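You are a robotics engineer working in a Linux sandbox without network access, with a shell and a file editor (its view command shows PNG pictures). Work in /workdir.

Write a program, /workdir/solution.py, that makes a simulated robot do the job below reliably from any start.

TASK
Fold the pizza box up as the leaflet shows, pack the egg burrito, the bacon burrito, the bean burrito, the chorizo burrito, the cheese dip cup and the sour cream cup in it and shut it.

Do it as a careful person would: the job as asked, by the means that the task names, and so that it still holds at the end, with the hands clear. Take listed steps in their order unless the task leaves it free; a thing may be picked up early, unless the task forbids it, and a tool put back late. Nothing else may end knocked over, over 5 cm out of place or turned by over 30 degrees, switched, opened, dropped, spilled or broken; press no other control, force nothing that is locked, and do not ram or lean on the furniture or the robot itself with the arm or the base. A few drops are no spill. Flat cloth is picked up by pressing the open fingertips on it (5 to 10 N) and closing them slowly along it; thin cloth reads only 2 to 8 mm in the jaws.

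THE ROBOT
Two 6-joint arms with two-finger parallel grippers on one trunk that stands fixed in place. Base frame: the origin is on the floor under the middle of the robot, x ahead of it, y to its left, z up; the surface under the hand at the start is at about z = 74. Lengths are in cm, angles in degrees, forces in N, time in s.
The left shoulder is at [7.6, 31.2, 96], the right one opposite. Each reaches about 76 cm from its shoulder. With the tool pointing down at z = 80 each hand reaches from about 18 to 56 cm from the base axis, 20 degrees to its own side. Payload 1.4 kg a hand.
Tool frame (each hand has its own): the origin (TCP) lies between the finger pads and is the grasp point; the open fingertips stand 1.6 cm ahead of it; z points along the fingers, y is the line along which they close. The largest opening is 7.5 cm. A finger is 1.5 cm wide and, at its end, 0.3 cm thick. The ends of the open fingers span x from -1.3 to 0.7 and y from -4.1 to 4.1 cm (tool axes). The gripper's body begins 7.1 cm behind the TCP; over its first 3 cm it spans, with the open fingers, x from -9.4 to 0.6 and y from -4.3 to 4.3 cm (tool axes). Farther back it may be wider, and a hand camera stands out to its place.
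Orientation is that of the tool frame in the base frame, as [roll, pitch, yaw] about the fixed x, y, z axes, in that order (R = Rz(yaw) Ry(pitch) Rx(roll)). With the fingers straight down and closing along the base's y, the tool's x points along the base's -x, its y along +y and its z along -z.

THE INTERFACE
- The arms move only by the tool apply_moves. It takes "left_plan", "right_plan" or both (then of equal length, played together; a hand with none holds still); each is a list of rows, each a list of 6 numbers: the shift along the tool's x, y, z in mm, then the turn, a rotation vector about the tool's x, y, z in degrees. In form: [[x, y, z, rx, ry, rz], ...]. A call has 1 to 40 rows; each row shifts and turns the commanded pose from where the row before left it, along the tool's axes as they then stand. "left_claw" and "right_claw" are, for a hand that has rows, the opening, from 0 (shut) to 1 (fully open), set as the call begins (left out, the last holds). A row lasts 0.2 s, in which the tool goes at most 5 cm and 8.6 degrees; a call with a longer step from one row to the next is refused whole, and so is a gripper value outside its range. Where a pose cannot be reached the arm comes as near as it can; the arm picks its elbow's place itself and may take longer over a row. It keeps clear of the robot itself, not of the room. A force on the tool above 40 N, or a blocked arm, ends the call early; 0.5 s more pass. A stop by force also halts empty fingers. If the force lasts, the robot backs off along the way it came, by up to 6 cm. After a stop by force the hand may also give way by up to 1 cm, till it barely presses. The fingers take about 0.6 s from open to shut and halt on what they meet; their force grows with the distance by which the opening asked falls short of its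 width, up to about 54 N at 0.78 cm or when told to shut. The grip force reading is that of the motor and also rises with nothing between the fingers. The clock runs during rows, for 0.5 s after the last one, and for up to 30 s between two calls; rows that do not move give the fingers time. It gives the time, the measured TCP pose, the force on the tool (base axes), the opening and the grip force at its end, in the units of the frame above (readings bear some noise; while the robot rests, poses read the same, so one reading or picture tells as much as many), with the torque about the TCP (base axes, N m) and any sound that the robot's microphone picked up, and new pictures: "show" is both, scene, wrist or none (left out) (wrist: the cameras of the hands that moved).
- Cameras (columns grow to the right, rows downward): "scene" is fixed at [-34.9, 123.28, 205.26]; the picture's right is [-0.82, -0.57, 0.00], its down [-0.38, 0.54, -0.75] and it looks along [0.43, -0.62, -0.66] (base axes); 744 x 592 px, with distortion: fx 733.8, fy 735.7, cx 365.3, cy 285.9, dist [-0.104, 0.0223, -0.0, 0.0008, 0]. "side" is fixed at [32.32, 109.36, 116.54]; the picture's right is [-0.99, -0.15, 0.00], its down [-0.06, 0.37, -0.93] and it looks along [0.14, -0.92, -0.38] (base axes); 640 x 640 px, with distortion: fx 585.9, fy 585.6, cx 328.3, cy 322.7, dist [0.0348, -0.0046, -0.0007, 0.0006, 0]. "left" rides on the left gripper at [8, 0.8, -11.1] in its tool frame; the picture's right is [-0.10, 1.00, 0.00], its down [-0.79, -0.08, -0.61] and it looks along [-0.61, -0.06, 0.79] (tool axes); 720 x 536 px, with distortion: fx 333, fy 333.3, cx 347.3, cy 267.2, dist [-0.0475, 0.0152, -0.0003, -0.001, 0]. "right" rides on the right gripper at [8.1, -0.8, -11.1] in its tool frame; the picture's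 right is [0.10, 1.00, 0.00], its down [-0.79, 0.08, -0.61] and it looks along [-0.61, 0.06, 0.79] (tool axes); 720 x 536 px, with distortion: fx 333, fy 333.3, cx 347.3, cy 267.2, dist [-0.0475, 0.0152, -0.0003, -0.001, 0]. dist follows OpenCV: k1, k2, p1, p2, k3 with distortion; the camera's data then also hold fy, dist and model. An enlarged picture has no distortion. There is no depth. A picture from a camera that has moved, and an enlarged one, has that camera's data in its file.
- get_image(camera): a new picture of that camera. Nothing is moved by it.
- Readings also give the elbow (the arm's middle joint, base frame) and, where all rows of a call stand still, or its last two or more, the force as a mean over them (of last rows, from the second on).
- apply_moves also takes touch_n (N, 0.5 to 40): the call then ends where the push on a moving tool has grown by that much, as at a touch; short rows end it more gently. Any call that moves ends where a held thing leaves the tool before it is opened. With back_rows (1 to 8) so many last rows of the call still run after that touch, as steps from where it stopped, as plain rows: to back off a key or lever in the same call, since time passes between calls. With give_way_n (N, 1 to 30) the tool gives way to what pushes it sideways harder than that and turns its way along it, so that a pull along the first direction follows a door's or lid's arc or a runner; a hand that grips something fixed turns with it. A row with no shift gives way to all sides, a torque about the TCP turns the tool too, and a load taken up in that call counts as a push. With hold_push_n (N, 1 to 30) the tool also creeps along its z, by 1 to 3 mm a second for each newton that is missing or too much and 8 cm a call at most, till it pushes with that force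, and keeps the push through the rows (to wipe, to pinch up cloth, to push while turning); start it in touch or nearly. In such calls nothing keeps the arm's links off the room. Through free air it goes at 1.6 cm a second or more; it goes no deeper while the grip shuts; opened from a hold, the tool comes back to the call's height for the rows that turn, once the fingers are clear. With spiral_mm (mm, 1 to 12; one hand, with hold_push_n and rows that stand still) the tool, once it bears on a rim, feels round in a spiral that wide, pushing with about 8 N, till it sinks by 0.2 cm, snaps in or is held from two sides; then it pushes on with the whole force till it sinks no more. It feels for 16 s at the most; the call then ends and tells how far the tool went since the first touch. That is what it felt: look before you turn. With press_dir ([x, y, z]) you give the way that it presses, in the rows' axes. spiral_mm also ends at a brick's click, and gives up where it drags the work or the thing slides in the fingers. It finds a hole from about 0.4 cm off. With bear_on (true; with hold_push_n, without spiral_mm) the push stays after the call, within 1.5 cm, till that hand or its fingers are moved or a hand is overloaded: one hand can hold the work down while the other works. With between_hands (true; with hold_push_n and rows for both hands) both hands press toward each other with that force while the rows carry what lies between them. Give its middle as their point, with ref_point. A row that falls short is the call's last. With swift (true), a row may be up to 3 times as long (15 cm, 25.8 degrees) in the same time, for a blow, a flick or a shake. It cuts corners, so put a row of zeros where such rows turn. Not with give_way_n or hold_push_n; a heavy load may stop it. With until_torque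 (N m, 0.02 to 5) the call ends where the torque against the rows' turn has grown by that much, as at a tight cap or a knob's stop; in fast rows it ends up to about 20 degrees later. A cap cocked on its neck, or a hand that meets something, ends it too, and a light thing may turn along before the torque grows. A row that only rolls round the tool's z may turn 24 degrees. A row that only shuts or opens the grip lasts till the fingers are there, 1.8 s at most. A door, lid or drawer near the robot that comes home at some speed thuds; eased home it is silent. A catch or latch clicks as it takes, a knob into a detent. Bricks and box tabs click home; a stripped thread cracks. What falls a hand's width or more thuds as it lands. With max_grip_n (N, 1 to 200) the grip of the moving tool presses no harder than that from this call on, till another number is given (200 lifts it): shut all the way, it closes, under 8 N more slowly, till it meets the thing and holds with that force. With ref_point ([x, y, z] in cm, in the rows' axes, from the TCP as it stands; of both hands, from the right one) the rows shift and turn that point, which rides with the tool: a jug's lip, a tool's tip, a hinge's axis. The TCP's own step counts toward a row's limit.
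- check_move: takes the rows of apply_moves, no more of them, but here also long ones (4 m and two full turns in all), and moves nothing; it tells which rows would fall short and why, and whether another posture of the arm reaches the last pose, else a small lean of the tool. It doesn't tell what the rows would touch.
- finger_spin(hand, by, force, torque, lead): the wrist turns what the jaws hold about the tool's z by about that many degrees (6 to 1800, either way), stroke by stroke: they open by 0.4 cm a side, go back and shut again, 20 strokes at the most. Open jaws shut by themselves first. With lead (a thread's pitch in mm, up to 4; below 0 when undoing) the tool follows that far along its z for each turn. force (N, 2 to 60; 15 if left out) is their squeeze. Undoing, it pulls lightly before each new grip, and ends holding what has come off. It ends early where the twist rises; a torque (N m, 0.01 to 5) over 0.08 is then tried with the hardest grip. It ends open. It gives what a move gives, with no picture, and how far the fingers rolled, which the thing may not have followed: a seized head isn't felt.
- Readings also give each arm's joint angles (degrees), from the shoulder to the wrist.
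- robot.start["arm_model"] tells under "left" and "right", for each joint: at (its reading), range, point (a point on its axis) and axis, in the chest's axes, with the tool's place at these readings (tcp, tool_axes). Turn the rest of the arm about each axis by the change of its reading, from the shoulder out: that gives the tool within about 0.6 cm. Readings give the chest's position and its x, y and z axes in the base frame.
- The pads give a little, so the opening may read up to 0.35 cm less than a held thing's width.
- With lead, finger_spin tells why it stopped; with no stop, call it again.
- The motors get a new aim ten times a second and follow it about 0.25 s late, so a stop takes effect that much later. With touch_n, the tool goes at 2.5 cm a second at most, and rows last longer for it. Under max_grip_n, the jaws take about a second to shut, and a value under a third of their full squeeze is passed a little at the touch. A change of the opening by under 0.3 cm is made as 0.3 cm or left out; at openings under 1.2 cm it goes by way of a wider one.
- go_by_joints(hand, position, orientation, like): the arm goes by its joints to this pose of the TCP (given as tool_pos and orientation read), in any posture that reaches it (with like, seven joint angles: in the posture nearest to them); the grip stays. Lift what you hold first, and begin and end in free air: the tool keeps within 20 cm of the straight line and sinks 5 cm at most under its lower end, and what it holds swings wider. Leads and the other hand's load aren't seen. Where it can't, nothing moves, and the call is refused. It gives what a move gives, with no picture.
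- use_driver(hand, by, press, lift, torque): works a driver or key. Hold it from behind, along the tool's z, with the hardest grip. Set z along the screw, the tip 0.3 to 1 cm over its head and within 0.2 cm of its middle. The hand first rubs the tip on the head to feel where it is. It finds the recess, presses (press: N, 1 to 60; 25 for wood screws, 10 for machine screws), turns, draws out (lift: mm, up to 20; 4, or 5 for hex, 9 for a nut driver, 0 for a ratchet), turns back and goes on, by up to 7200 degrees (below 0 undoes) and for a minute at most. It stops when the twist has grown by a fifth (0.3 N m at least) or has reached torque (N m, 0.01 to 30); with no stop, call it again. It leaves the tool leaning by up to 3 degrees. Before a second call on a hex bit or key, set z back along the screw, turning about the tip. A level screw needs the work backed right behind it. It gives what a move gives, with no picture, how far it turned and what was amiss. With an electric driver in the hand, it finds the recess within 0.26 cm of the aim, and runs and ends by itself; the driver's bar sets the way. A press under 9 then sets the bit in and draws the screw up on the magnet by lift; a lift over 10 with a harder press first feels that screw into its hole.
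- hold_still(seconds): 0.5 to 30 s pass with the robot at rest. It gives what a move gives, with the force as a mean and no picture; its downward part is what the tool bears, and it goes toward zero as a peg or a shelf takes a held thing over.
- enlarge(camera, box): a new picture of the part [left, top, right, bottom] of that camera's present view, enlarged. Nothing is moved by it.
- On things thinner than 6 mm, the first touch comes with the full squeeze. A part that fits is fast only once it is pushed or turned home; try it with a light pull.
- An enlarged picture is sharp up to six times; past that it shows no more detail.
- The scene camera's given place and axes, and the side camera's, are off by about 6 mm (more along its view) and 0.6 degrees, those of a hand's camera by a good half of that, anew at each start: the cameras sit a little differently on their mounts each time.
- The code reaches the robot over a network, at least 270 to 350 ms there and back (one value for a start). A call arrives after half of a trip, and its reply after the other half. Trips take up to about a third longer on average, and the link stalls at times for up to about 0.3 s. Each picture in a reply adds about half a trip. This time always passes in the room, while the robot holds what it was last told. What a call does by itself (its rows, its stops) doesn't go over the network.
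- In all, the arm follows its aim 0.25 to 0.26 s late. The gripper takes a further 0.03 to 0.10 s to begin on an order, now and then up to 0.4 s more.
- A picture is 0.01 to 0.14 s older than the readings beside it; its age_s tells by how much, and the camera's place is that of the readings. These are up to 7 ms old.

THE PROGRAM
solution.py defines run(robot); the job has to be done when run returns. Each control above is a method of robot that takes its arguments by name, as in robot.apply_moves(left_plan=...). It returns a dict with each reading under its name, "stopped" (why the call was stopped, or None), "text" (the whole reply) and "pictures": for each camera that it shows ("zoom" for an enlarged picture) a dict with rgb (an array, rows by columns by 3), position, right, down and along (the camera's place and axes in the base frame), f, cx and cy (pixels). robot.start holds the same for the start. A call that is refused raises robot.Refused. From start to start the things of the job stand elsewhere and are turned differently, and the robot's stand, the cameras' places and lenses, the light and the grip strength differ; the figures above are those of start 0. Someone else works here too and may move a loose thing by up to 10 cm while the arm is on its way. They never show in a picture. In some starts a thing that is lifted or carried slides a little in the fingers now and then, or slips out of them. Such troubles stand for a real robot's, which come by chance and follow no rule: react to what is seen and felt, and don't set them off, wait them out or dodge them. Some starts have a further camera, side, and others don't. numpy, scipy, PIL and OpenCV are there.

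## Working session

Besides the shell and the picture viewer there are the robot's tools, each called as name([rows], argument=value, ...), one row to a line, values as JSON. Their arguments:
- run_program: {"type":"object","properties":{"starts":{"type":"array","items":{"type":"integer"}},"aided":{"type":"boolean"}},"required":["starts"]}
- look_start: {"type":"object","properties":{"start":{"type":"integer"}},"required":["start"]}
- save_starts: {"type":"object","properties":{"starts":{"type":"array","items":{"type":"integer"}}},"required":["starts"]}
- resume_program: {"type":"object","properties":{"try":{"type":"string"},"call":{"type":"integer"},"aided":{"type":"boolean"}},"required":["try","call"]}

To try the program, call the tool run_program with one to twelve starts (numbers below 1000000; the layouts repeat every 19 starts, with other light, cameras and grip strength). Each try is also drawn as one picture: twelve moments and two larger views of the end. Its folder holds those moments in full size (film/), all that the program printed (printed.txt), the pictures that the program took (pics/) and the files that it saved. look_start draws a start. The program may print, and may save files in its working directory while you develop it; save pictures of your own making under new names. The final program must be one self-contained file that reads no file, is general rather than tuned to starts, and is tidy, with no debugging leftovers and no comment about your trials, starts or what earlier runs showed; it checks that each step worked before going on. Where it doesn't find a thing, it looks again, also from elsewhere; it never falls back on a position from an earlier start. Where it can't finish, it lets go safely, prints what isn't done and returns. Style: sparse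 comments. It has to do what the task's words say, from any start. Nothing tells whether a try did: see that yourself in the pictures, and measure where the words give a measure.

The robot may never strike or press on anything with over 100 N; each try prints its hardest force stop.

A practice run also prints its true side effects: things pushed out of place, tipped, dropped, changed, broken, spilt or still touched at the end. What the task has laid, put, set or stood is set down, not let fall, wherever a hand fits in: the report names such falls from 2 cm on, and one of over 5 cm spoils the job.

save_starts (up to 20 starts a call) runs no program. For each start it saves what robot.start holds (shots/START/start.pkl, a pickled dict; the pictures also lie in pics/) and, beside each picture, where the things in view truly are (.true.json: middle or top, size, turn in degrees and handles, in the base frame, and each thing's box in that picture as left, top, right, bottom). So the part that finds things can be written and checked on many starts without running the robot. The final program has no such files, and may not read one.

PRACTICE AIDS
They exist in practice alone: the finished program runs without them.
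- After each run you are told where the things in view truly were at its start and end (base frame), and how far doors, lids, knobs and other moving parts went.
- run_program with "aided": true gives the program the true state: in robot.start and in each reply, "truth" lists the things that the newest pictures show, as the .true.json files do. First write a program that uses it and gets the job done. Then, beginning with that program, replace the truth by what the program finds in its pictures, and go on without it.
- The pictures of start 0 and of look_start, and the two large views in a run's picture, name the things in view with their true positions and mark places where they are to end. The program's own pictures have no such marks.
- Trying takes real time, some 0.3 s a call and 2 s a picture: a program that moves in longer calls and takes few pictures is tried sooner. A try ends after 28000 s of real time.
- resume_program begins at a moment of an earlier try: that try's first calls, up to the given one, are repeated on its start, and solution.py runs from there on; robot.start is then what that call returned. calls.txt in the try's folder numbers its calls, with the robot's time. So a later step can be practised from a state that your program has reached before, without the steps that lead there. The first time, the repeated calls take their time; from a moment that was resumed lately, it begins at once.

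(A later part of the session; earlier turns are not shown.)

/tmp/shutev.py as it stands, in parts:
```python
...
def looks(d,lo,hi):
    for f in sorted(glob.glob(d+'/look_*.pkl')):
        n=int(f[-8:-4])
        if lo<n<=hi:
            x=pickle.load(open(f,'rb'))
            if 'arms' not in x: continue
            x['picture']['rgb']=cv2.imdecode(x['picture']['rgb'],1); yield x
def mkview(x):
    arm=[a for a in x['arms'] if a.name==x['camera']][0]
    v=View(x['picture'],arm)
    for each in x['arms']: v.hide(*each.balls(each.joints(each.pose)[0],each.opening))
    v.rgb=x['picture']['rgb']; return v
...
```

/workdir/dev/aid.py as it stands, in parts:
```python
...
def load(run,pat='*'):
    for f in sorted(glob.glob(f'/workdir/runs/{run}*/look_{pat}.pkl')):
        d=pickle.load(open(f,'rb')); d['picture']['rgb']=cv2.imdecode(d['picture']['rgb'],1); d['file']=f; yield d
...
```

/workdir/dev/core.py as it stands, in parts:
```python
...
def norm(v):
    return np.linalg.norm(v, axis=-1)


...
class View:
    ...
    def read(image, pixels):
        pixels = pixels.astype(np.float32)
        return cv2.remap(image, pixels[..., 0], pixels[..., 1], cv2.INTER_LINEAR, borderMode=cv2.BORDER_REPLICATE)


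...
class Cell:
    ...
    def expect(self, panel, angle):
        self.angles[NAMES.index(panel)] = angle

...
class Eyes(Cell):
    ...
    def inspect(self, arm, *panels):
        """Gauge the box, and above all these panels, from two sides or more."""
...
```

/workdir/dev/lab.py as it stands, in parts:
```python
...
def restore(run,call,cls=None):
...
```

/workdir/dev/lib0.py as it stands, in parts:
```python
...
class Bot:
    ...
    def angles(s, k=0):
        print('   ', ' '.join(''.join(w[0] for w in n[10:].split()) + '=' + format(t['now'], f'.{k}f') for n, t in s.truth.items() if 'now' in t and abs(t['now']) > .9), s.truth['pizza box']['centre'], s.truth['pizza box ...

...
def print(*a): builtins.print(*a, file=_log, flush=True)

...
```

```bash
cd /workdir; grep -n 'STEP shutting' -A90 runs/089_start1014/log.txt | sed -n '1,100p' | sed 's/ffe=90 //g; s/nfe=90 //g; s/front=90 //g; s/inner=9[07] //g; s/fs=\(89\|90\) //g; s/ns=\(89\|90\) //g; s/top=[0-9]* //g' | cut -c1-230
```

```text
256:STEP shutting the box #225 t=1761 cpu=83
257-#227 move:28 [[ 37.7 -11.7  -1. ] t0 lid=-2 nw=79 flap=53]<travel:860 l tip=[-12.3  59.   20.3] F=[-0.2  0.   0.2] w=4.84 g=0
258-#229 move:28 [[ 37.7 -11.7  -1. ] t0 nbe=90 back=14 flap=53]<travel:860 r tip=[-13.1   0.4  24. ] F=[ 0.1 -0.   0.1] w=7.49 g=0
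259-#232 move:28 [[ 37.7 -11.7  -1. ] t0 flap=53]<travel:860 r tip=[-10.8 -17.8  16.7] F=[-0.7 -0.7  1.4] w=7.49 g=0
260-#233 LOOK r [(374, 7), (427, 5)] [ 38.7 -11.1  -0.5] b=[-0.  -0.   0.1] fbe=92 nbe=90 back=10 lid=2 fw=88 nw=80 flap=51 | TRUE [ 37.7 -11.7  -1. ] t0 nbe=90 inner=98 back=14 flap=53
261-   choose shut r 2.5 z=[0.0, 0.0, -1.0] x=[0.01, 1.0, 0.0]
262-   choose shut l 4.0 z=[-0.01, -0.82, -0.57] x=[-1.0, 0.01, 0.0]
263-#235 move:28 [[ 37.7 -11.7  -1. ] t0 lid=-2 nw=79 flap=53]<travel:860 r tip=[-12.3 -35.   20.2] F=[-0.1 -0.1  0.8] w=7.49 g=0
264-#237 move:28 [[ 37.7 -11.7  -1. ] t0 fbe=91 back=14 lid=-2 fw=88 nw=79 flap=53]<travel:860 l tip=[ 4.2 40.7  3.2] F=[-0.1 -0.7 -0.4] w=0.00 g=40
265-#239 move:28 [[ 37.7 -11.7  -1. ] t0 fbe=91 nbe=90 back=14 lid=-2 fw=88 nw=79 flap=53]<shut:1770 l tip=[ 3.8 34.5  1. ] F=[0.7 0.1 0.3] w=0.00 g=40
266-#241 move:28 [[ 38.1 -13.5  -3. ] t0 fbe=91 nbe=90 back=90 lid=40 fw=88 nw=78 flap=53]<shut:1771 l tip=[ 4.5  1.5 14.7] F=[ 0.4 -4.1 -9.5] w=0.00 g=40
267-#243 move:28 [[ 38.1 -13.5  -3. ] t0 lid=40 fw=88 flap=53]<travel:860 r tip=[ -0.2 -17.9  11.9] F=[ 0.3 -0.   1.1] w=0.00 g=37
268-#245 move:28 [[ 38.3 -14.2  -4. ] t0 lid=40 fw=88 flap=53]<shut:1775 l tip=[ 4.8  0.7 14.6] F=[  1.2  -5.5 -11.1] w=0.00 g=40
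269-#247 move:28 [[ 38.5 -15.4  -5. ] t0 lid=40 fw=88 flap=53]<shut:1777 l tip=[ 4.9 -0.3 13.5] F=[  2.6  -9.7 -23.8] w=0.00 g=40
270-   TXT 248 ['stopped in row 4 (left hand): the arm was blocked (hand on something outside); the commanded pose is now the measured one']
271-#249 move:28 [[ 38.5 -15.4  -5. ] t0 lid=39 fw=88 flap=53]<shut:1779 l tip=[ 5.1 -0.3 14.8] F=[0. 0. 0.] w=0.00 g=40 STOP
272-#251 move:28 [[ 38.5 -15.4  -5. ] t0 lid=39 fw=88 flap=53]<lift_off:1142 l tip=[ 5.1 -0.3 14.8] F=[-0.2  0.2  0.3] w=0.00 g=40
273-#253 move:28 [[ 38.5 -15.4  -5. ] t0 lid=32 fw=88 flap=53]<lift_off:1149 l tip=[ 4.8 -0.4 19.1] F=[0.4 1.9 4.8] w=0.00 g=40
274-#256 move:28 [[ 38.5 -15.4  -5. ] t0 fbe=91 top=81]<travel:860 l tip=[-13.2  57.   20.4] F=[-0.   0.1 -0.9] w=0.00 g=40
275-#258 move:28 [[ 38.5 -15.4  -5. ] t0 nbe=90 top=81]<settle:755 r tip=[-0.2 -9.8  6.9] F=[ 0.2 -0.1  1. ] w=0.00 g=37
276-#260 move:28 [[ 38.5 -15.4  -5. ] t0 nbe=90 top=81]<settle:760 r tip=[ 0.2 -9.7  7. ] F=[ 0.2 -0.2  1.1] w=0.00 g=37
277-#262 move:28 [[ 38.5 -15.4  -5. ] t0 nbe=90 top=81]<settle:760 r tip=[ 0.2 -9.8  7. ] F=[ 0.2 -0.2  1.3] w=0.00 g=37
278-#264 move:28 [[ 38.5 -15.4  -5. ] t0 nbe=90 top=81]<settle:760 r tip=[ -0.3 -10.    6.7] F=[ 0.1 -0.2  2.2] w=0.00 g=37
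279-#266 move:28 [[ 38.5 -15.4  -5. ] t0 nbe=90 top=81]<press_rim:1750 r tip=[ 0.2 -9.8  5.8] F=[-0.3 -0.1  0.8] w=0.00 g=37
280-#268 move:28 [[ 38.5 -15.4  -5. ] t0 fbe=91 top=81]<press_rim:1751 r tip=[  0.  -17.8  11.8] F=[-0.1 -0.1  1.3] w=0.00 g=37
281-#271 move:28 [[ 38.5 -15.4  -5. ] t0 nbe=90 back=39 lid=18 nw=77 flap=53]<travel:860 r tip=[-17.4   0.2  21.7] F=[ 0.2 -0.2 -0.5] w=7.49 g=0
282-#274 move:28 [[ 38.5 -15.4  -5. ] t0 nbe=90 back=39 lid=18 fw=88 nw=77 flap=53]<travel:860 r tip=[-14.6   3.7  31.1] F=[ 0.4  0.7 -0.8] w=7.49 g=0
283-#277 move:28 [[ 38.5 -15.4  -5. ] t0 fbe=91 nbe=90 lid=18 fw=88 nw=77 flap=53]<travel:860 r tip=[ 0.1  1.9 28.6] F=[-0.3  0.   0.2] w=7.49 g=0
284-#278 LOOK r [(391, 40), (247, 1)] [ 39.8 -15.1  -4.6] b=[ 0.  -0.  -0.1] fbe=93 nbe=92 back=37 lid=20 fw=87 nw=75 flap=50 | TRUE [ 38.5 -15.4  -5. ] t0 fbe=91 nbe=90 back=39 lid=18 fw=88 nw=77 flap=53
285:STEP shutting the box #278 t=1858 cpu=92
286-#281 move:28 [[ 38.5 -15.4  -5. ] t0 nbe=90 top=81]<travel:860 r tip=[ -9.  -18.8  16.7] F=[-0.3 -0.5  0.6] w=7.49 g=0
287-#285 move:28 [[ 38.5 -15.4  -5. ] t0 nbe=90 lid=18 nw=77 flap=53]<travel:860 r tip=[-11.9  -2.3  33.6] F=[-0.1  0.  -0.5] w=7.49 g=0
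288-#286 LOOK r [(367, 3), (290, 2)] [ 39.5 -14.8  -4.7] b=[0.  0.  0.3] fbe=93 nbe=91 back=36 lid=21 fw=89 nw=78 flap=50 | TRUE [ 38.5 -15.4  -5. ] t0 nbe=90 inner=98 lid=18 nw=77 flap=53
289-   choose shut r 2.5 z=[0.0, 0.0, -1.0] x=[0.08, 1.0, 0.0]
290-   choose shut l 2.4 z=[0.59, -0.69, -0.42] x=[0.76, 0.65, 0.0]
291-#288 move:28 [[ 38.5 -15.4  -5. ] t0 flap=53]<travel:860 r tip=[ -6.6 -31.9  20.3] F=[ 0.  -0.2  0.4] w=7.49 g=0
292-#290 move:28 [[ 38.5 -15.4  -5. ] t0 back=39 lid=18 fw=88 nw=77 flap=53]<travel:860 l tip=[-4.  33.8 17.8] F=[-0.6  0.3  0.2] w=0.00 g=40
293-#292 move:28 [[ 38.5 -15.4  -5. ] t0 fbe=91 nbe=90 back=39 lid=18 fw=88 nw=77 flap=53]<shut:1770 l tip=[-4.2 27.9 15.2] F=[ 0.7 -0.4  0. ] w=0.00 g=40
294-#294 move:28 [[ 40.1 -18.2  -2. ] t0 fbe=91 nbe=90 back=90 lid=40 fw=88 nw=76 flap=53]<shut:1771 l tip=[-2.7  0.6 14.8] F=[ 1.9 -2.2 -7.8] w=0.00 g=40
295-#296 move:28 [[ 40.1 -18.2  -2. ] t0 nbe=90 lid=40 nw=76 flap=53]<travel:860 r tip=[ -0.2 -17.8  11.7] F=[ 0.1 -0.2  1.8] w=0.00 g=40
296-#298 move:28 [[ 40.5 -18.9  -1. ] t0 nbe=90 lid=40 nw=76 flap=53]<shut:1775 l tip=[-2.3 -0.1 14.6] F=[  3.1  -3.6 -10.3] w=0.00 g=40
297-#300 move:28 [[ 40.6 -18.9  -1. ] t0 lid=40 nw=76 flap=54]<settle:755 r tip=[  0.3 -14.7   9. ] F=[ 0.1  0.2 -4.8] w=0.00 g=40
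298-#302 move:28 [[ 40.6 -18.9  -1. ] t0 lid=40 nw=76 flap=54]<settle:760 r tip=[  0.2 -14.3   8.6] F=[ 0.2 -0.9 -3. ] w=0.00 g=40
299-#304 move:28 [[ 40.6 -19.   -1. ] t0 lid=40 nw=76 flap=54]<settle:760 r tip=[  0.2 -14.3   8.5] F=[-0.2 -1.5 -2.7] w=0.00 g=40
300-#306 move:28 [[ 40.6 -19.   -1. ] t0 lid=40 nw=76 flap=54]<settle:760 r tip=[  0.2 -14.3   8.5] F=[-0.1 -2.1 -1.9] w=0.00 g=40
301-#308 move:28 [[ 40.6 -19.   -1. ] t0 ns=88 lid=40 nw=76 flap=56]<tuck_flap:1742 r tip=[ 0.3 -8.   7.8] F=[ 0.1  1.  -3.9] w=0.00 g=40
302-   TXT 309 ['stopped in row 18 (left hand): the arm was blocked (hand on something outside); the commanded pose is now the measured one']
303-#310 move:28 [[ 40.9 -19.2  -2. ] t0 ns=88 lid=40 nw=76 flap=56]<shut:1777 l tip=[-1.4  0.1 15.1] F=[0. 0. 0.] w=0.00 g=40 STOP
304-#312 move:28 [[ 40.9 -19.2  -2. ] t0 ns=88 lid=40 nw=76 flap=55]<shut:1778 r tip=[  0.1 -10.7   8. ] F=[-0.1 -1.  -0.6] w=0.00 g=40
305-   TXT 313 ['stopped in row 7 (left hand): the arm was blocked (hand on something outside); the commanded pose is now the measured one']
306-#314 move:28 [[ 41.6 -20.2  -1. ] t0 ns=88 lid=39 nw=76 flap=54]<shut:1779 l tip=[-0.6 -0.3 14.2] F=[0. 0. 0.] w=0.00 g=40 STOP
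307-#316 move:28 [[ 41.6 -20.2  -1. ] t0 nbe=90 lid=39 nw=76 flap=54]<shut:1780 r tip=[ -0.1 -17.8  12.1] F=[0.1 0.2 0.1] w=0.00 g=40
308-#318 move:28 [[ 41.6 -20.2  -1. ] t0 nbe=90 lid=39 nw=76 flap=54]<lift_off:1142 l tip=[-0.7 -0.2 14. ] F=[ 0.1 -0.2  0.8] w=0.00 g=40
309-#320 move:28 [[ 41.6 -20.2  -1. ] t0 lid=31 fw=88 nw=76 flap=54]<lift_off:1149 l tip=[-1.1  0.  18.1] F=[-1.   0.6  4.7] w=0.00 g=40
310-#323 move:28 [[ 41.6 -20.2  -1. ] t0 nw=76 flap=54]<travel:860 l tip=[-14.5  59.9  20.2] F=[0.2 0.1 0.8] w=0.00 g=40
311-#325 move:28 [[ 41.6 -20.2  -1. ] t0 nbe=90 top=81]<settle:755 r tip=[ -0.5 -10.    6.8] F=[0.3 0.2 0.9] w=0.00 g=40
312-#327 move:28 [[ 41.6 -20.2  -1. ] t0 nbe=90 top=81]<settle:760 r tip=[ 0.1 -9.9  6.9] F=[0.1 0.1 1.2] w=0.00 g=41
313-#329 move:28 [[ 41.6 -20.2  -1. ] t0 nbe=90 top=81]<press_rim:1750 r tip=[ -0.  -10.1   5.7] F=[-0.1  0.6  0.8] w=0.00 g=40
314-#331 move:28 [[ 41.6 -20.2  -1. ] t0 nbe=90 top=81]<press_rim:1751 r tip=[ -0.1 -18.   11.9] F=[-0.1  0.6  0.3] w=0.00 g=40
315-#334 move:28 [[ 41.6 -20.2  -1. ] t0 nbe=90 top=81]<travel:860 r tip=[ -8.9 -18.6  17.4] F=[-0.5 -1.   1.6] w=7.49 g=0
316-#337 move:28 [[ 41.6 -20.2  -1. ] t0 fbe=91 nbe=90 back=32 lid=16 fw=88 nw=76 flap=58]<travel:860 r tip=[-10.2   5.4  34. ] F=[ 0.1  0.1 -0.7] w=7.49 g=0
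317-#340 move:28 [[ 41.6 -20.2  -1. ] t0 fbe=91 nbe=90 back=32 lid=16 fw=88 nw=76 flap=58]<travel:860 r tip=[ 0.2  5.5 23.6] F=[ 0.2 -0.1  0.6] w=7.49 g=0
318-#341 LOOK r [(399, 11), (272, 2)] [ 42.8 -19.5  -0.2] b=[ 0.  -0.   0.1] fbe=92 nbe=90 back=30 lid=18 fw=86 nw=74 flap=57 | TRUE [ 41.6 -20.2  -1. ] t0 fbe=91 nbe=90 back=32 lid=16 fw=88 nw=76 flap=58
319:STEP shutting the box #341 t=1992 cpu=101
320-GAVE UP shutting the box #341
```

```bash
cd /workdir; sed -n '73,131p' runs/089_start1014/log.txt | sed 's/ffe=90 //g; s/nfe=90 //g; s/front=90 //g; s/inner=9[07] //g; s/fs=\(89\|90\) //g; s/ns=\(89\|90\) //g; s/top=90 //g; s/move:28<//' | cut -c1-210; for r in runs/080_* runs/083_* runs/084_*; do echo "$(basename $r) n=$(grep -c 'STEP squaring the wings' $r/log.txt) $(grep -A400 'STEP squaring the wings' $r/log.txt | grep -B400 -m1 'STAGE fill' | grep LOOK | tail -1 | grep -o '[fn]w=[0-9]*\|TRUE' | tr '\n' ' ') | shut: $(grep -A12 'STEP shutting' $r/log.txt | grep -m1 LOOK | grep -o '[fn]w=[0-9]*\|TRUE' | tr '\n' ' ') / $(grep -m3 'shut:' $r/log.txt | grep -o '[fn]w=[0-9]*' | tr '\n' ' ')"; done
```

```text
   choose sweep_way l 0.7 z=[-0.32, -0.56, -0.77] x=[0.15, 0.77, -0.62]
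#60 set_grip:751 l tip=[-12.5  47.1  35.2] F=[-0.1 -0.1  0.6] w=0.00 g=37
#61 travel:860 l tip=[-17.3  26.6  12.1] F=[ 0.4 -0.1  1.2] w=0.00 g=37
#62 AIM l [(244, 24)] [ 38.8 -11.2   0.5] b=[0.  0.1 0.1] fbe=89 nbe=90 back=18 lid=2 fw=53 nw=51 flap=51 | TRUE [ 37.8 -10.9  -1. ] t16 fbe=91 nbe=90 back=16 fw=51 nw=51 flap=53
#63 settle:755 l tip=[-17.2  28.2   8. ] F=[-0.1 -0.3 -1. ] w=0.00 g=37
#64 settle:760 l tip=[-17.5  28.    7.8] F=[0.9 0.1 3.8] w=0.00 g=37
#65 settle:760 l tip=[-17.6  27.9   8.1] F=[0.9 0.2 2.8] w=0.00 g=37
#66 settle:760 l tip=[-17.   27.8   8.1] F=[0.7 0.2 1.7] w=0.00 g=37
#67 overfold:1271 l tip=[-15.1  27.8   8. ] F=[ 0.3  0.2 -0.5] w=0.00 g=36
#68 overfold:1271 l tip=[-15.2  28.    8.2] F=[0.4 0.3 0.1] w=0.00 g=37
#69 overfold:1271 l tip=[-14.2  27.8   9.1] F=[2.1 0.1 1.2] w=0.00 g=37
#70 overfold:1271 l tip=[-14.   27.7   9. ] F=[ 3.  0. -0.] w=0.00 g=37
#71 overfold:1271 l tip=[-11.9  27.5   9.6] F=[ 3.2 -0.  -2.7] w=0.00 g=37
#72 overfold:1271 l tip=[-10.5  27.5   9.6] F=[ 3.3  0.2 -1.8] w=0.00 g=37
#73 overfold:1271 l tip=[-9.6 27.6  9.4] F=[ 3.6  0.1 -0.2] w=0.00 g=37
#74 overfold:1271 l tip=[-8.8 27.7  9.2] F=[ 3.8  0.1 -0.2] w=0.00 g=37
#75 overfold:1271 l tip=[-8.6 27.7  9.1] F=[ 3.5  0.5 -1.6] w=0.00 g=36
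#76 overfold:1271 l tip=[-8.5 27.8  9.1] F=[ 4.   0.9 -3.4] w=0.00 g=36
#77 overfold:1271 l tip=[-8.4 27.8  9. ] F=[ 4.8  1.2 -3.4] w=0.00 g=37
#78 overfold:1271 l tip=[-8.3 27.8  9. ] F=[ 5.7  1.5 -3.4] w=0.00 g=37
#79 overfold:1271 l tip=[-8.3 27.9  8.9] F=[ 5.1  2.2 -6.4] w=0.00 g=37
#80 overfold:1271 l tip=[-8.3 27.9  8.9] F=[ 4.4  2.2 -6.4] w=0.00 g=36
#81 overfold:1271 l tip=[-8.3 27.9  8.9] F=[ 4.2  2.4 -6.9] w=0.00 g=37
#82 overfold:1271 l tip=[-8.3 27.9  8.9] F=[ 4.   2.6 -7.2] w=0.00 g=37
#83 overfold:1271 l tip=[-8.3 27.9  8.9] F=[ 4.   2.7 -7. ] w=0.00 g=37
#84 overfold:1271 l tip=[-8.3 27.8  8.9] F=[ 3.9  2.7 -7.4] w=0.00 g=36
#85 overfold:1280 l tip=[-13.3  27.7   8.9] F=[-0.1  0.2 -0.8] w=0.00 g=37
#86 lift_off:1142 l tip=[-13.4  27.8   8.9] F=[ 0.1  0.  -0. ] w=0.00 g=37
#87 lift_off:1149 l tip=[-13.1  25.3  15.5] F=[-0.2 -0.1 -1.1] w=0.00 g=36
   choose sweep_way l 2.2 z=[0.32, -0.56, -0.77] x=[-0.94, -0.1, -0.32]
#88 travel:860 l tip=[16.3 26.3 12.2] F=[-0.4  0.2  0.9] w=0.00 g=37
#89 AIM l [(65, 7)] [ 39.  -10.   -0.9] b=[-0.  -0.1 -0.1] fbe=89 nbe=90 back=18 lid=2 fw=52 nw=87 flap=51 | TRUE [ 37.7 -10.9  -1. ] t16 fbe=91 nbe=90 back=16 fw=51 nw=79 flap=53
#90 settle:755 l tip=[16.1 27.9  7.8] F=[-0.5  0.4  1.1] w=0.00 g=38
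#91 settle:760 l tip=[16.3 27.9  8. ] F=[-0.6  0.3  1.1] w=0.00 g=37
#92 settle:760 l tip=[16.1 28.1  8. ] F=[-0.5  0.2  1. ] w=0.00 g=36
#93 overfold:1271 l tip=[14.3 27.8  7.8] F=[-0.7  0.3  1.2] w=0.00 g=36
#94 overfold:1271 l tip=[14.1 27.9  8.1] F=[-1.   0.4  0.8] w=0.00 g=38
#95 overfold:1271 l tip=[12.7 27.6  8.9] F=[-1.9  0.6  1.2] w=0.00 g=37
#96 overfold:1271 l tip=[11.6 27.5  9.4] F=[-2.4  0.7  0.9] w=0.00 g=37
#97 overfold:1271 l tip=[10.6 27.4  9.5] F=[-3.2  1.1  1.3] w=0.00 g=37
#98 overfold:1271 l tip=[ 9.7 27.6  9.6] F=[-3.6  0.9  0.9] w=0.00 g=36
#99 overfold:1271 l tip=[ 9.  27.7  9.5] F=[-4.1  0.9  0.5] w=0.00 g=37
#100 overfold:1271 l tip=[ 8.8 27.6  9.4] F=[-4.9  1.6  0.1] w=0.00 g=37
#101 overfold:1271 l tip=[ 8.7 27.7  9.3] F=[-5.5  2.2 -1.3] w=0.00 g=37
#102 overfold:1271 l tip=[ 7.8 27.9  9.3] F=[-5.5  1.8 -2.3] w=0.00 g=37
#103 overfold:1271 l tip=[ 5.8 28.4  7.9] F=[-3.   1.5 -3.4] w=0.00 g=37
#104 overfold:1280 l tip=[12.5 27.6  9.1] F=[ 0.3 -0.  -0.1] w=0.00 g=37
#105 lift_off:1142 l tip=[12.6 27.6  9. ] F=[ 0.1 -0.1  0.2] w=0.00 g=37
#106 lift_off:1149 l tip=[12.4 25.2 15.4] F=[0.2 0.1 0.2] w=0.00 g=37
#107 travel:860 l tip=[-13.7  46.6  35. ] F=[ 0.3 -0.   1.1] w=0.00 g=37
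#108 square_wings:1725 r tip=[ 1.4 18.  10.9] F=[ 0.3 -0.7  0.5] w=0.00 g=40
#109 travel:860 r tip=[-12.3 -35.5  20.3] F=[-0.4  0.1 -0.3] w=0.00 g=40
#110 travel:860 l tip=[-16.7  20.4  32.2] F=[-0.2 -0.2 -0.5] w=7.49 g=0
#112 travel:860 l tip=[-10.7  31.9  18.3] F=[-0.3  0.3  0.3] w=7.49 g=0
#113 LOOK l [(363, 4), (404, 7)] [ 39.1 -10.7   0.1] b=[-0.   0.  -0.2] fbe=89 nbe=90 back=10 lid=2 fw=87 nw=85 flap=51 | TRUE [ 37.8 -11.4  -1. ] t0 fbe=91 nbe=90 top=81 inner=98 back=14 lid=-2 fw=88 nw=79 fla
#114 travel:860 l tip=[-12.7  56.9  20.3] F=[0.1 0.1 1.1] w=7.49 g=0
STAGE fill #114 t=1527
   spot [ 39. -11.   0.]
STEP packing the egg burrito #114 t=1527 cpu=63
080_start1 n=2 fw=91 nw=96 TRUE  | shut: fw=92 nw=96 TRUE nw=96  / fw=92 nw=96 fw=92 nw=96 
080_start10 n=1 fw=85 nw=95 TRUE  | shut:  / fw=87 nw=94 fw=87 nw=94 
080_start12 n=2 fw=92 nw=101 TRUE  | shut:  / fw=93 nw=98 fw=93 nw=98 
080_start13 n=0  | shut:  / 
080_start15 n=0  | shut:  / 
080_start16 n=0  | shut:  / 
080_start18 n=3 fw=51 nw=57 TRUE nw=57  | shut:  / fw=51 nw=57 fw=50 nw=50 
080_start3 n=0  | shut:  / 
080_start4 n=2 fw=88 nw=97 TRUE nw=96  | shut:  / fw=90 nw=96 fw=90 
080_start5 n=2 fw=89 nw=95 TRUE  | shut:  / fw=90 nw=94 fw=90 nw=94 
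080_start6 n=2 fw=88 nw=96 TRUE nw=96  | shut:  / fw=90 nw=96 fw=90 nw=96 
080_start8 n=2 fw=87 nw=97 TRUE  | shut:  / fw=88 nw=95 fw=88 nw=95 
083_start19 n=2 fw=90 nw=95 TRUE  | shut: fw=91 nw=96 TRUE nw=95  / fw=90 nw=95 fw=90 nw=95 
083_start22 n=2 fw=90 nw=99 TRUE  | shut: fw=93 nw=100 TRUE  / fw=90 nw=96 fw=90 nw=96 
083_start26 n=1 fw=89 nw=82 TRUE  | shut: fw=91 nw=82 TRUE nw=82  / fw=90 nw=82 fw=90 nw=87 
083_start28 n=0  | shut:  / 
083_start30 n=2 fw=89 nw=91 TRUE  | shut: fw=92 nw=91 TRUE  / fw=90 nw=91 fw=90 nw=91 
083_start31 n=2 fw=88 nw=99 TRUE  | shut: fw=89 nw=99 TRUE  / fw=89 nw=97 fw=89 nw=97 
083_start32 n=3 fw=91 nw=90 TRUE  | shut: fw=94 nw=92 TRUE nw=90  / fw=92 nw=90 fw=92 nw=90 
083_start33 n=1 fw=89 nw=98 TRUE nw=97  | shut: fw=92 nw=100 TRUE nw=97  / fw=91 nw=97 fw=91 nw=97 
083_start34 n=1 fw=91 nw=89 TRUE  | shut: fw=93 nw=89 TRUE nw=89  / fw=92 nw=89 fw=92 nw=89 
083_start35 n=0  | shut:  / 
083_start36 n=1 fw=89 nw=86 TRUE  | shut: fw=91 nw=88 TRUE  / fw=90 nw=86 fw=90 nw=87 
083_start37 n=2  | shut:  / 
084_start20 n=2 fw=83 nw=97 TRUE  | shut: fw=86 nw=98 TRUE nw=96  / fw=85 nw=96 fw=87 nw=96 
084_start21 n=1 fw=87 nw=87 TRUE nw=86  | shut: fw=90 nw=88 TRUE nw=86  / fw=89 nw=86 fw=89 nw=87 
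084_start23 n=1 fw=89 nw=94 TRUE nw=92  | shut: fw=92 nw=94 TRUE nw=92  / fw=90 nw=92 fw=90 nw=92 
084_start24 n=2 fw=91 nw=97 TRUE  | shut: fw=93 nw=97 TRUE nw=96  / fw=92 nw=96 fw=92 nw=96 
084_start25 n=0  | shut:  / 
084_start27 n=1 fw=91 nw=95 TRUE  | shut: fw=93 nw=96 TRUE nw=94  / fw=92 nw=94 fw=92 nw=94 
084_start28 n=1 fw=88 nw=92 TRUE nw=89  | shut: fw=90 nw=93 TRUE  / fw=89 nw=89 fw=89 nw=89 
084_start29 n=2 fw=85 nw=97 TRUE nw=96  | shut: fw=89 nw=98 TRUE nw=96  / fw=87 nw=96 fw=87 nw=96 
084_start35 n=2 fw=87 nw=93 TRUE nw=91  | shut: fw=90 nw=94 TRUE nw=91  / fw=89 nw=91 fw=89 nw=91 
084_start37 n=3 fw=90 nw=98 TRUE  | shut: fw=92 nw=99 TRUE nw=96  / fw=90 nw=96 fw=90 nw=96 
084_start38 n=1 fw=87 nw=96 TRUE nw=94  | shut: fw=90 nw=97 TRUE nw=94  / fw=89 nw=94 fw=89 nw=94 
084_start52 n=1 fw=88 nw=90 TRUE nw=90  | shut: fw=91 nw=91 TRUE nw=89  / fw=91 nw=89 fw=91 nw=89 
```

```bash
cd /workdir; dev/m 089 238:252 3 480
```

```text
/workdir/runs/089_start1014 7
```

```bash
cd /workdir; cat > /tmp/ov.py <<'EOF'
import glob,re,os
for d in sorted(glob.glob('/workdir/runs/08[0349]_*')):
    L=open(d+'/log.txt').read().split('\n'); on=False; cur=None; st=None
    for l in L:
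        if l.startswith('STEP'): on='squaring the wings' in l
        if not on: continue
        if 'choose sweep_way' in l: st=l.split('sweep_way')[1]
        m=re.search(r'overfold:\d+\S* l tip=\[(.*?)\] F=\[(.*?)\]',l)
        if m and 'settle' not in l and 'travel' not in l and 'lift_off' not in l:
            cur=cur or []; cur.append(([float(x) for x in m.group(1).split()],[float(x) for x in m.group(2).split()]))
        elif cur:
            c=cur[:-1]; e=c[-1]; import numpy as np
            zmax=max(x[0][2] for x in c)
            print(os.path.basename(d),'near' if e[0][0]<0 else 'far ',st,'n',len(c),'end',e[0],'zmax',zmax,'F',e[1],'Fmax %.1f'%max(np.linalg.norm(x[1]) for x in c)); cur=None
        if 'LOOK' in l: print('      ',re.findall(r'[fn]w=\d+|TRUE',l))
EOF
python3 /tmp/ov.py | grep -v "far " | cut -c1-200 | awk '!/^      /{print; p=1; next} p{print; p=0}'
```

```text
080_start1 near  l 1.5 z=[-0.32, -0.56, -0.77] x=[-0.1, 0.82, -0.56] n 19 end [-8.4, 29.3, 5.2] zmax 6.0 F [3.4, 0.2, -8.5] Fmax 9.2
       ['fw=92', 'nw=80', 'TRUE', 'fw=92', 'nw=80']
080_start1 near  l 1.9 z=[-0.0, -0.5, -0.87] x=[0.0, 0.87, -0.5] n 17 end [-7.6, 29.6, 3.3] zmax 5.0 F [3.6, 0.4, -5.5] Fmax 8.5
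       ['fw=91', 'nw=96', 'TRUE', 'fw=92', 'nw=96']
080_start10 near  l 0.4 z=[-0.32, -0.56, -0.77] x=[-0.1, 0.82, -0.56] n 24 end [-7.6, 29.6, 3.2] zmax 4.7 F [5.0, 1.2, -5.2] Fmax 7.4
       ['fw=85', 'nw=94', 'TRUE', 'fw=87', 'nw=94']
080_start12 near  l 1.7 z=[-0.32, -0.56, -0.77] x=[0.15, 0.77, -0.62] n 17 end [-8.2, 29.3, 4.9] zmax 5.8 F [4.4, 0.8, -7.3] Fmax 8.9
       ['fw=69', 'nw=79', 'TRUE', 'fw=71', 'nw=79']
080_start12 near  l 2.0 z=[-0.25, -0.43, -0.87] x=[0.19, 0.85, -0.48] n 16 end [-6.7, 29.6, 2.6] zmax 4.3 F [4.2, 0.3, -2.4] Fmax 5.9
       ['fw=91', 'nw=100', 'TRUE', 'fw=93', 'nw=98']
080_start4 near  l 1.2 z=[-0.32, -0.56, -0.77] x=[0.15, 0.77, -0.62] n 22 end [-8.5, 29.2, 5.1] zmax 6.6 F [4.8, 2.1, -5.5] Fmax 8.1
       ['fw=90', 'nw=74', 'TRUE', 'fw=90', 'nw=74']
080_start4 near  l 1.7 z=[-0.0, -0.34, -0.94] x=[0.0, 0.94, -0.34] n 24 end [-7.5, 29.6, 2.8] zmax 4.6 F [3.5, 0.1, -3.5] Fmax 5.1
       ['fw=89', 'nw=97', 'TRUE', 'fw=90', 'nw=96']
080_start5 near  l 1.6 z=[-0.32, -0.56, -0.77] x=[0.15, 0.77, -0.62] n 18 end [-6.6, 29.5, 3.7] zmax 5.7 F [3.6, 0.1, -5.7] Fmax 9.5
       ['fw=60', 'nw=94', 'TRUE', 'fw=61', 'nw=94']
080_start6 near  l 1.8 z=[-0.25, -0.43, -0.87] x=[0.19, 0.85, -0.48] n 17 end [-8.8, 29.4, 4.7] zmax 5.6 F [4.6, 1.2, -7.0] Fmax 8.5
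       ['fw=89', 'nw=74', 'TRUE', 'fw=90', 'nw=74']
080_start6 near  l 2.0 z=[-0.0, -0.5, -0.87] x=[0.26, 0.84, -0.48] n 15 end [-7.5, 29.5, 3.4] zmax 5.3 F [2.8, 1.0, -3.8] Fmax 7.6
       ['fw=88', 'nw=98', 'TRUE', 'fw=90', 'nw=96']
080_start8 near  l 1.2 z=[-0.0, -0.5, -0.87] x=[-0.26, 0.84, -0.48] n 18 end [-7.6, 29.6, 3.7] zmax 5.3 F [4.7, 0.6, -6.8] Fmax 10.5
       ['fw=57', 'nw=96', 'TRUE', 'fw=58', 'nw=95']
083_start19 near  l 1.5 z=[-0.32, -0.56, -0.77] x=[-0.1, 0.82, -0.56] n 19 end [-8.4, 29.2, 5.3] zmax 6.1 F [3.9, 0.6, -8.1] Fmax 9.0
       ['fw=56', 'nw=78', 'TRUE', 'fw=58', 'nw=78']
083_start19 near  l 1.6 z=[-0.0, -0.5, -0.87] x=[-0.26, 0.84, -0.48] n 23 end [-7.5, 29.6, 3.2] zmax 4.9 F [4.4, 0.3, -7.3] Fmax 9.0
       ['fw=89', 'nw=97', 'TRUE', 'fw=90', 'nw=95']
083_start22 near  l 0.5 z=[-0.32, -0.56, -0.77] x=[-0.1, 0.82, -0.56] n 17 end [-6.4, 29.6, 2.5] zmax 4.3 F [3.5, 0.1, -6.2] Fmax 9.1
       ['fw=39', 'nw=95', 'TRUE', 'fw=52', 'nw=97']
083_start26 near  l 0.9 z=[-0.32, -0.56, -0.77] x=[-0.1, 0.82, -0.56] n 17 end [-8.2, 29.1, 5.6] zmax 6.5 F [4.3, 1.2, -6.2] Fmax 8.4
       ['fw=89', 'nw=83', 'TRUE', 'fw=90', 'nw=82']
083_start30 near  l 0.6 z=[-0.32, -0.56, -0.77] x=[-0.1, 0.82, -0.56] n 19 end [-8.2, 28.7, 6.7] zmax 7.8 F [3.3, 1.9, -7.1] Fmax 9.3
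       ['fw=89', 'nw=81', 'TRUE', 'fw=90', 'nw=82']
083_start30 near  l 1.8 z=[-0.25, -0.43, -0.87] x=[0.43, 0.75, -0.5] n 13 end [-6.5, 29.5, 4.1] zmax 5.6 F [3.2, 0.6, -4.9] Fmax 6.9
       ['fw=89', 'nw=91', 'TRUE', 'fw=90', 'nw=91']
083_start31 near  l 1.6 z=[-0.32, -0.56, -0.77] x=[0.15, 0.77, -0.62] n 18 end [-8.2, 29.4, 4.3] zmax 5.2 F [4.6, 0.7, -6.6] Fmax 8.9
       ['fw=88', 'nw=80', 'TRUE', 'fw=89', 'nw=80']
083_start31 near  l 2.0 z=[-0.17, -0.3, -0.94] x=[0.47, 0.81, -0.34] n 21 end [-7.3, 29.7, 2.2] zmax 4.0 F [4.4, -0.5, -4.1] Fmax 7.4
       ['fw=89', 'nw=98', 'TRUE', 'fw=89', 'nw=97']
083_start32 near  l -0.2 z=[-0.25, -0.43, -0.87] x=[0.06, -0.9, 0.43] n 15 end [-7.4, 29.8, 3.1] zmax 4.8 F [4.3, -1.9, -6.3] Fmax 9.0
       ['fw=50', 'nw=90', 'TRUE', 'fw=50', 'nw=90']
083_start33 near  l 1.3 z=[-0.32, -0.56, -0.77] x=[0.15, 0.77, -0.62] n 21 end [-7.1, 29.3, 4.3] zmax 6.4 F [4.2, 0.5, -3.9] Fmax 8.3
       ['fw=91', 'nw=98', 'TRUE', 'fw=91', 'nw=97']
083_start34 near  l 1.6 z=[-0.0, -0.5, -0.87] x=[-0.26, 0.84, -0.48] n 18 end [-8.2, 29.6, 3.4] zmax 4.9 F [5.4, 0.9, -7.8] Fmax 10.3
       ['fw=91', 'nw=90', 'TRUE', 'fw=92', 'nw=89']
083_start36 near  l 1.7 z=[-0.32, -0.56, -0.77] x=[0.15, 0.77, -0.62] n 19 end [-7.9, 29.3, 4.9] zmax 6.1 F [4.1, 0.6, -7.8] Fmax 9.3
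       ['fw=89', 'nw=87', 'TRUE', 'fw=90', 'nw=86']
083_start37 near  l 1.4 z=[-0.32, -0.56, -0.77] x=[-0.1, 0.82, -0.56] n 19 end [-7.4, 29.3, 4.3] zmax 6.0 F [4.5, 0.8, -5.2] Fmax 7.9
       ['fw=54', 'nw=97', 'TRUE', 'fw=54', 'nw=96']
084_start20 near  l 1.0 z=[-0.32, -0.56, -0.77] x=[0.15, 0.77, -0.62] n 18 end [-8.4, 28.9, 7.0] zmax 7.9 F [3.2, 1.0, -9.5] Fmax 10.3
       ['fw=83', 'nw=76', 'TRUE', 'fw=85', 'nw=78']
084_start20 near  l 1.8 z=[-0.0, -0.5, -0.87] x=[0.0, 0.87, -0.5] n 21 end [-7.6, 29.5, 4.0] zmax 5.7 F [3.9, 0.4, -7.9] Fmax 9.9
       ['fw=84', 'nw=96', 'TRUE', 'fw=85', 'nw=96']
084_start21 near  l 1.1 z=[-0.32, -0.56, -0.77] x=[0.15, 0.77, -0.62] n 19 end [-8.0, 29.1, 5.4] zmax 6.5 F [3.8, 1.6, -7.2] Fmax 8.4
       ['fw=89', 'nw=86', 'TRUE', 'fw=89', 'nw=86']
084_start23 near  l 1.6 z=[-0.25, -0.43, -0.87] x=[-0.06, 0.9, -0.43] n 16 end [-7.4, 29.7, 2.6] zmax 4.3 F [4.8, -0.4, -4.8] Fmax 8.2
       ['fw=91', 'nw=93', 'TRUE', 'fw=91', 'nw=92']
084_start24 near  l 1.3 z=[-0.32, -0.56, -0.77] x=[0.15, 0.77, -0.62] n 17 end [-8.3, 29.4, 4.9] zmax 5.7 F [3.9, 0.5, -8.1] Fmax 9.0
       ['fw=91', 'nw=78', 'TRUE', 'fw=92', 'nw=78']
084_start24 near  l 1.8 z=[-0.0, -0.34, -0.94] x=[0.0, 0.94, -0.34] n 24 end [-7.5, 29.8, 2.1] zmax 3.8 F [3.9, -0.8, -5.3] Fmax 8.0
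       ['fw=91', 'nw=97', 'TRUE', 'fw=92', 'nw=96']
084_start27 near  l 1.5 z=[-0.32, -0.56, -0.77] x=[-0.1, 0.82, -0.56] n 17 end [-7.4, 29.3, 4.2] zmax 5.9 F [5.2, 1.1, -3.6] Fmax 7.8
       ['fw=91', 'nw=95', 'TRUE', 'fw=92', 'nw=94']
084_start28 near  l 0.6 z=[-0.32, -0.56, -0.77] x=[-0.1, 0.82, -0.56] n 19 end [-7.8, 29.5, 4.0] zmax 5.3 F [5.0, 0.9, -4.5] Fmax 7.8
       ['fw=88', 'nw=87', 'TRUE', 'fw=89', 'nw=89']
084_start29 near  l 0.7 z=[-0.32, -0.56, -0.77] x=[-0.1, 0.82, -0.56] n 23 end [-8.5, 29.7, 2.4] zmax 4.3 F [4.8, 0.6, -5.0] Fmax 7.3
       ['fw=87', 'nw=81', 'TRUE', 'fw=88', 'nw=80']
084_start29 near  l 2.3 z=[-0.25, -0.43, -0.87] x=[0.43, 0.75, -0.5] n 15 end [-6.9, 29.7, 2.2] zmax 3.8 F [3.6, 0.4, -3.2] Fmax 5.5
       ['fw=88', 'nw=97', 'TRUE', 'fw=88', 'nw=96']
084_start35 near  l 1.6 z=[-0.32, -0.56, -0.77] x=[0.15, 0.77, -0.62] n 21 end [-8.4, 29.5, 3.9] zmax 5.3 F [4.6, 0.6, -6.2] Fmax 8.6
       ['fw=89', 'nw=78', 'TRUE', 'fw=90', 'nw=78']
084_start35 near  l 2.2 z=[-0.25, -0.43, -0.87] x=[0.43, 0.75, -0.5] n 13 end [-6.5, 29.6, 2.6] zmax 4.1 F [2.9, 0.2, -4.1] Fmax 6.5
       ['fw=89', 'nw=91', 'TRUE', 'fw=89', 'nw=91']
084_start37 near  l 0.9 z=[-0.32, -0.56, -0.77] x=[0.15, 0.77, -0.62] n 18 end [-8.5, 29.3, 5.3] zmax 5.9 F [3.7, 0.8, -8.6] Fmax 9.4
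       ['fw=48', 'nw=79', 'TRUE', 'fw=51', 'nw=78']
084_start37 near  l 1.9 z=[-0.25, -0.43, -0.87] x=[0.43, 0.75, -0.5] n 16 end [-6.6, 29.7, 2.6] zmax 4.3 F [4.2, 0.6, -3.8] Fmax 7.1
       ['fw=46', 'nw=98', 'TRUE', 'fw=51', 'nw=96']
084_start38 near  l 1.5 z=[-0.25, -0.43, -0.87] x=[0.19, 0.85, -0.48] n 19 end [-7.5, 29.6, 2.9] zmax 4.7 F [5.0, 0.3, -6.0] Fmax 8.7
       ['fw=90', 'nw=96', 'TRUE', 'fw=89', 'nw=94']
084_start52 near  l 1.8 z=[-0.0, -0.5, -0.87] x=[0.0, 0.87, -0.5] n 16 end [-7.7, 29.5, 4.0] zmax 5.6 F [4.4, 0.4, -5.9] Fmax 8.2
       ['fw=90', 'nw=90', 'TRUE', 'fw=91', 'nw=90']
089_start1014 near  l 0.7 z=[-0.32, -0.56, -0.77] x=[0.15, 0.77, -0.62] n 18 end [-8.3, 27.8, 8.9] zmax 9.6 F [3.9, 2.7, -7.4] Fmax 8.8
       ['fw=87', 'nw=85', 'TRUE', 'fw=88', 'nw=79']
```

```bash
cd /workdir; cat > /tmp/ov2.py <<'EOF'
import glob,re,os,numpy as np
for d in sorted(glob.glob('/workdir/runs/08[34]_*')):
    L=open(d+'/log.txt').read().split('\n'); on=False; cur=None; out=[]
    for l in L:
        if l.startswith('STEP'): on='squaring the side' in l
        if not on: continue
        m=re.search(r'overfold:\d+\S* [lr] tip=\[(.*?)\] F=\[(.*?)\]',l)
        if m and 'settle' not in l and 'travel' not in l and 'lift_off' not in l:
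            cur=cur or []; cur.append([float(x) for x in m.group(1).split()])
        elif cur:
            e=cur[-2]; inw=10.15-abs(e[0]); h=e[2]-.15
            t=np.array([4.3*cos(22)+.5*-sin(22)*1,4.3*sin(22)+.5*cos(22)]) if 0 else np.array([4.3*.927-.5*.375,4.3*.375+.5*.927])
            lag=(t[0]-inw)*.375+(h-t[1])*.927
            out.append(f"{'n' if e[0]<0 else 'f'} n={len(cur)-1} lag={lag:.1f}"); cur=None
        if 'LOOK' in l: out.append(str(re.findall(r'[fn]s=\d+|TRUE',l)))
    print(os.path.basename(d),*out)
EOF
python3 /tmp/ov2.py | cut -c1-220
cat > /tmp/re.py <<'EOF'
import sys; sys.path.insert(0,'/tmp')
from shutev import *
d='/workdir/runs/089_start1014'
n0,n1,panels,before,truth,both=pickle.load(open(d+'/insp_0113.pkl','rb'))
L=list(looks(d,n0,n1))
for start in (87,76):
    s=restore('089_start1014',113); views=[mkview(x) for x in L]
    s.place,s.angles=before[0].copy(),before[1].copy(); s.expect('near wing',start)
    it=iter(views); s.overlook=lambda *a: next(it)
    Job.inspect(s,views[0].arm,*panels); print(start,dict(zip(NAMES,s.angles.round()))['near wing'],s.angles)
EOF
mv /tmp/re.py /tmp/reinsp.py; python3 /tmp/reinsp.py
```

```text
083_start19 n n=19 lag=0.6 f n=16 lag=1.0 ['fs=84', 'ns=85', 'TRUE', 'fs=84', 'ns=85']
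083_start22 n n=15 lag=1.2 f n=17 lag=1.0 ['fs=83', 'ns=84', 'TRUE', 'fs=83', 'ns=83']
083_start26 n n=17 lag=0.9 f n=15 lag=0.9 ['fs=84', 'ns=86', 'TRUE', 'fs=82', 'ns=84']
083_start28
083_start30 n n=20 lag=0.7 f n=17 lag=0.7 ['fs=88', 'ns=84', 'TRUE', 'fs=86', 'ns=84']
083_start31 n n=18 lag=0.5 f n=16 lag=1.2 ['fs=83', 'ns=86', 'TRUE', 'fs=82', 'ns=86']
083_start32 n n=17 lag=1.1 f n=16 lag=1.1 ['fs=85', 'ns=83', 'TRUE', 'fs=82', 'ns=83']
083_start33 n n=18 lag=0.8 f n=16 lag=1.1 ['fs=84', 'ns=87', 'TRUE', 'ns=85']
083_start34 n n=17 lag=0.9 f n=16 lag=1.0 ['fs=85', 'ns=86', 'TRUE', 'fs=83', 'ns=84']
083_start35
083_start36 n n=18 lag=0.7 f n=16 lag=1.2 ['fs=85', 'ns=83', 'TRUE', 'fs=83', 'ns=84']
083_start37 n n=20 lag=0.6 f n=16 lag=1.3 ['fs=84', 'ns=86', 'TRUE', 'fs=83', 'ns=85']
084_start20 n n=18 lag=0.7 f n=16 lag=1.0 ['fs=86', 'ns=85', 'TRUE', 'fs=84', 'ns=85']
084_start21 n n=17 lag=0.8 f n=16 lag=0.9 ['fs=85', 'ns=85', 'TRUE', 'fs=83', 'ns=84']
084_start23 n n=18 lag=0.6 f n=16 lag=1.0 ['fs=84', 'ns=86', 'TRUE', 'ns=85']
084_start24 n n=17 lag=0.9 f n=16 lag=1.1 ['fs=85', 'ns=85', 'TRUE', 'fs=83', 'ns=84']
084_start25 ['fs=73', 'ns=73', 'TRUE', 'fs=72', 'ns=73'] n n=20 lag=0.6 f n=16 lag=0.8 ['fs=82', 'ns=87', 'TRUE', 'ns=84']
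084_start27 n n=17 lag=0.9 f n=16 lag=1.0 ['fs=86', 'ns=83', 'TRUE', 'fs=83', 'ns=84']
084_start28 n n=18 lag=0.8 f n=16 lag=1.0 ['fs=86', 'ns=84', 'TRUE', 'fs=84', 'ns=84']
084_start29 n n=17 lag=0.8 f n=15 lag=1.1 ['fs=86', 'ns=84', 'TRUE', 'ns=84']
084_start35 n n=18 lag=0.7 f n=15 lag=1.2 ['fs=85', 'ns=85', 'TRUE', 'fs=83', 'ns=85']
084_start37 n n=18 lag=0.6 f n=15 lag=1.3 ['fs=84', 'ns=86', 'TRUE', 'fs=83', 'ns=85']
084_start38 n n=18 lag=0.6 f n=16 lag=0.9 ['fs=85', 'ns=84', 'TRUE', 'fs=84', 'ns=85']
084_start52 n n=19 lag=0.5 f n=15 lag=1.0 ['fs=85', 'ns=87', 'TRUE', 'fs=82', 'ns=87']
87 82.0 [ 0.   90.   90.   90.   89.49 90.   90.   90.   90.   90.   10.08  2.   86.59 81.68 51.22]
76 78.0 [ 0.   90.   90.   90.   89.49 90.   90.37 90.   90.   90.   10.08  2.   86.59 77.98 51.22]
```

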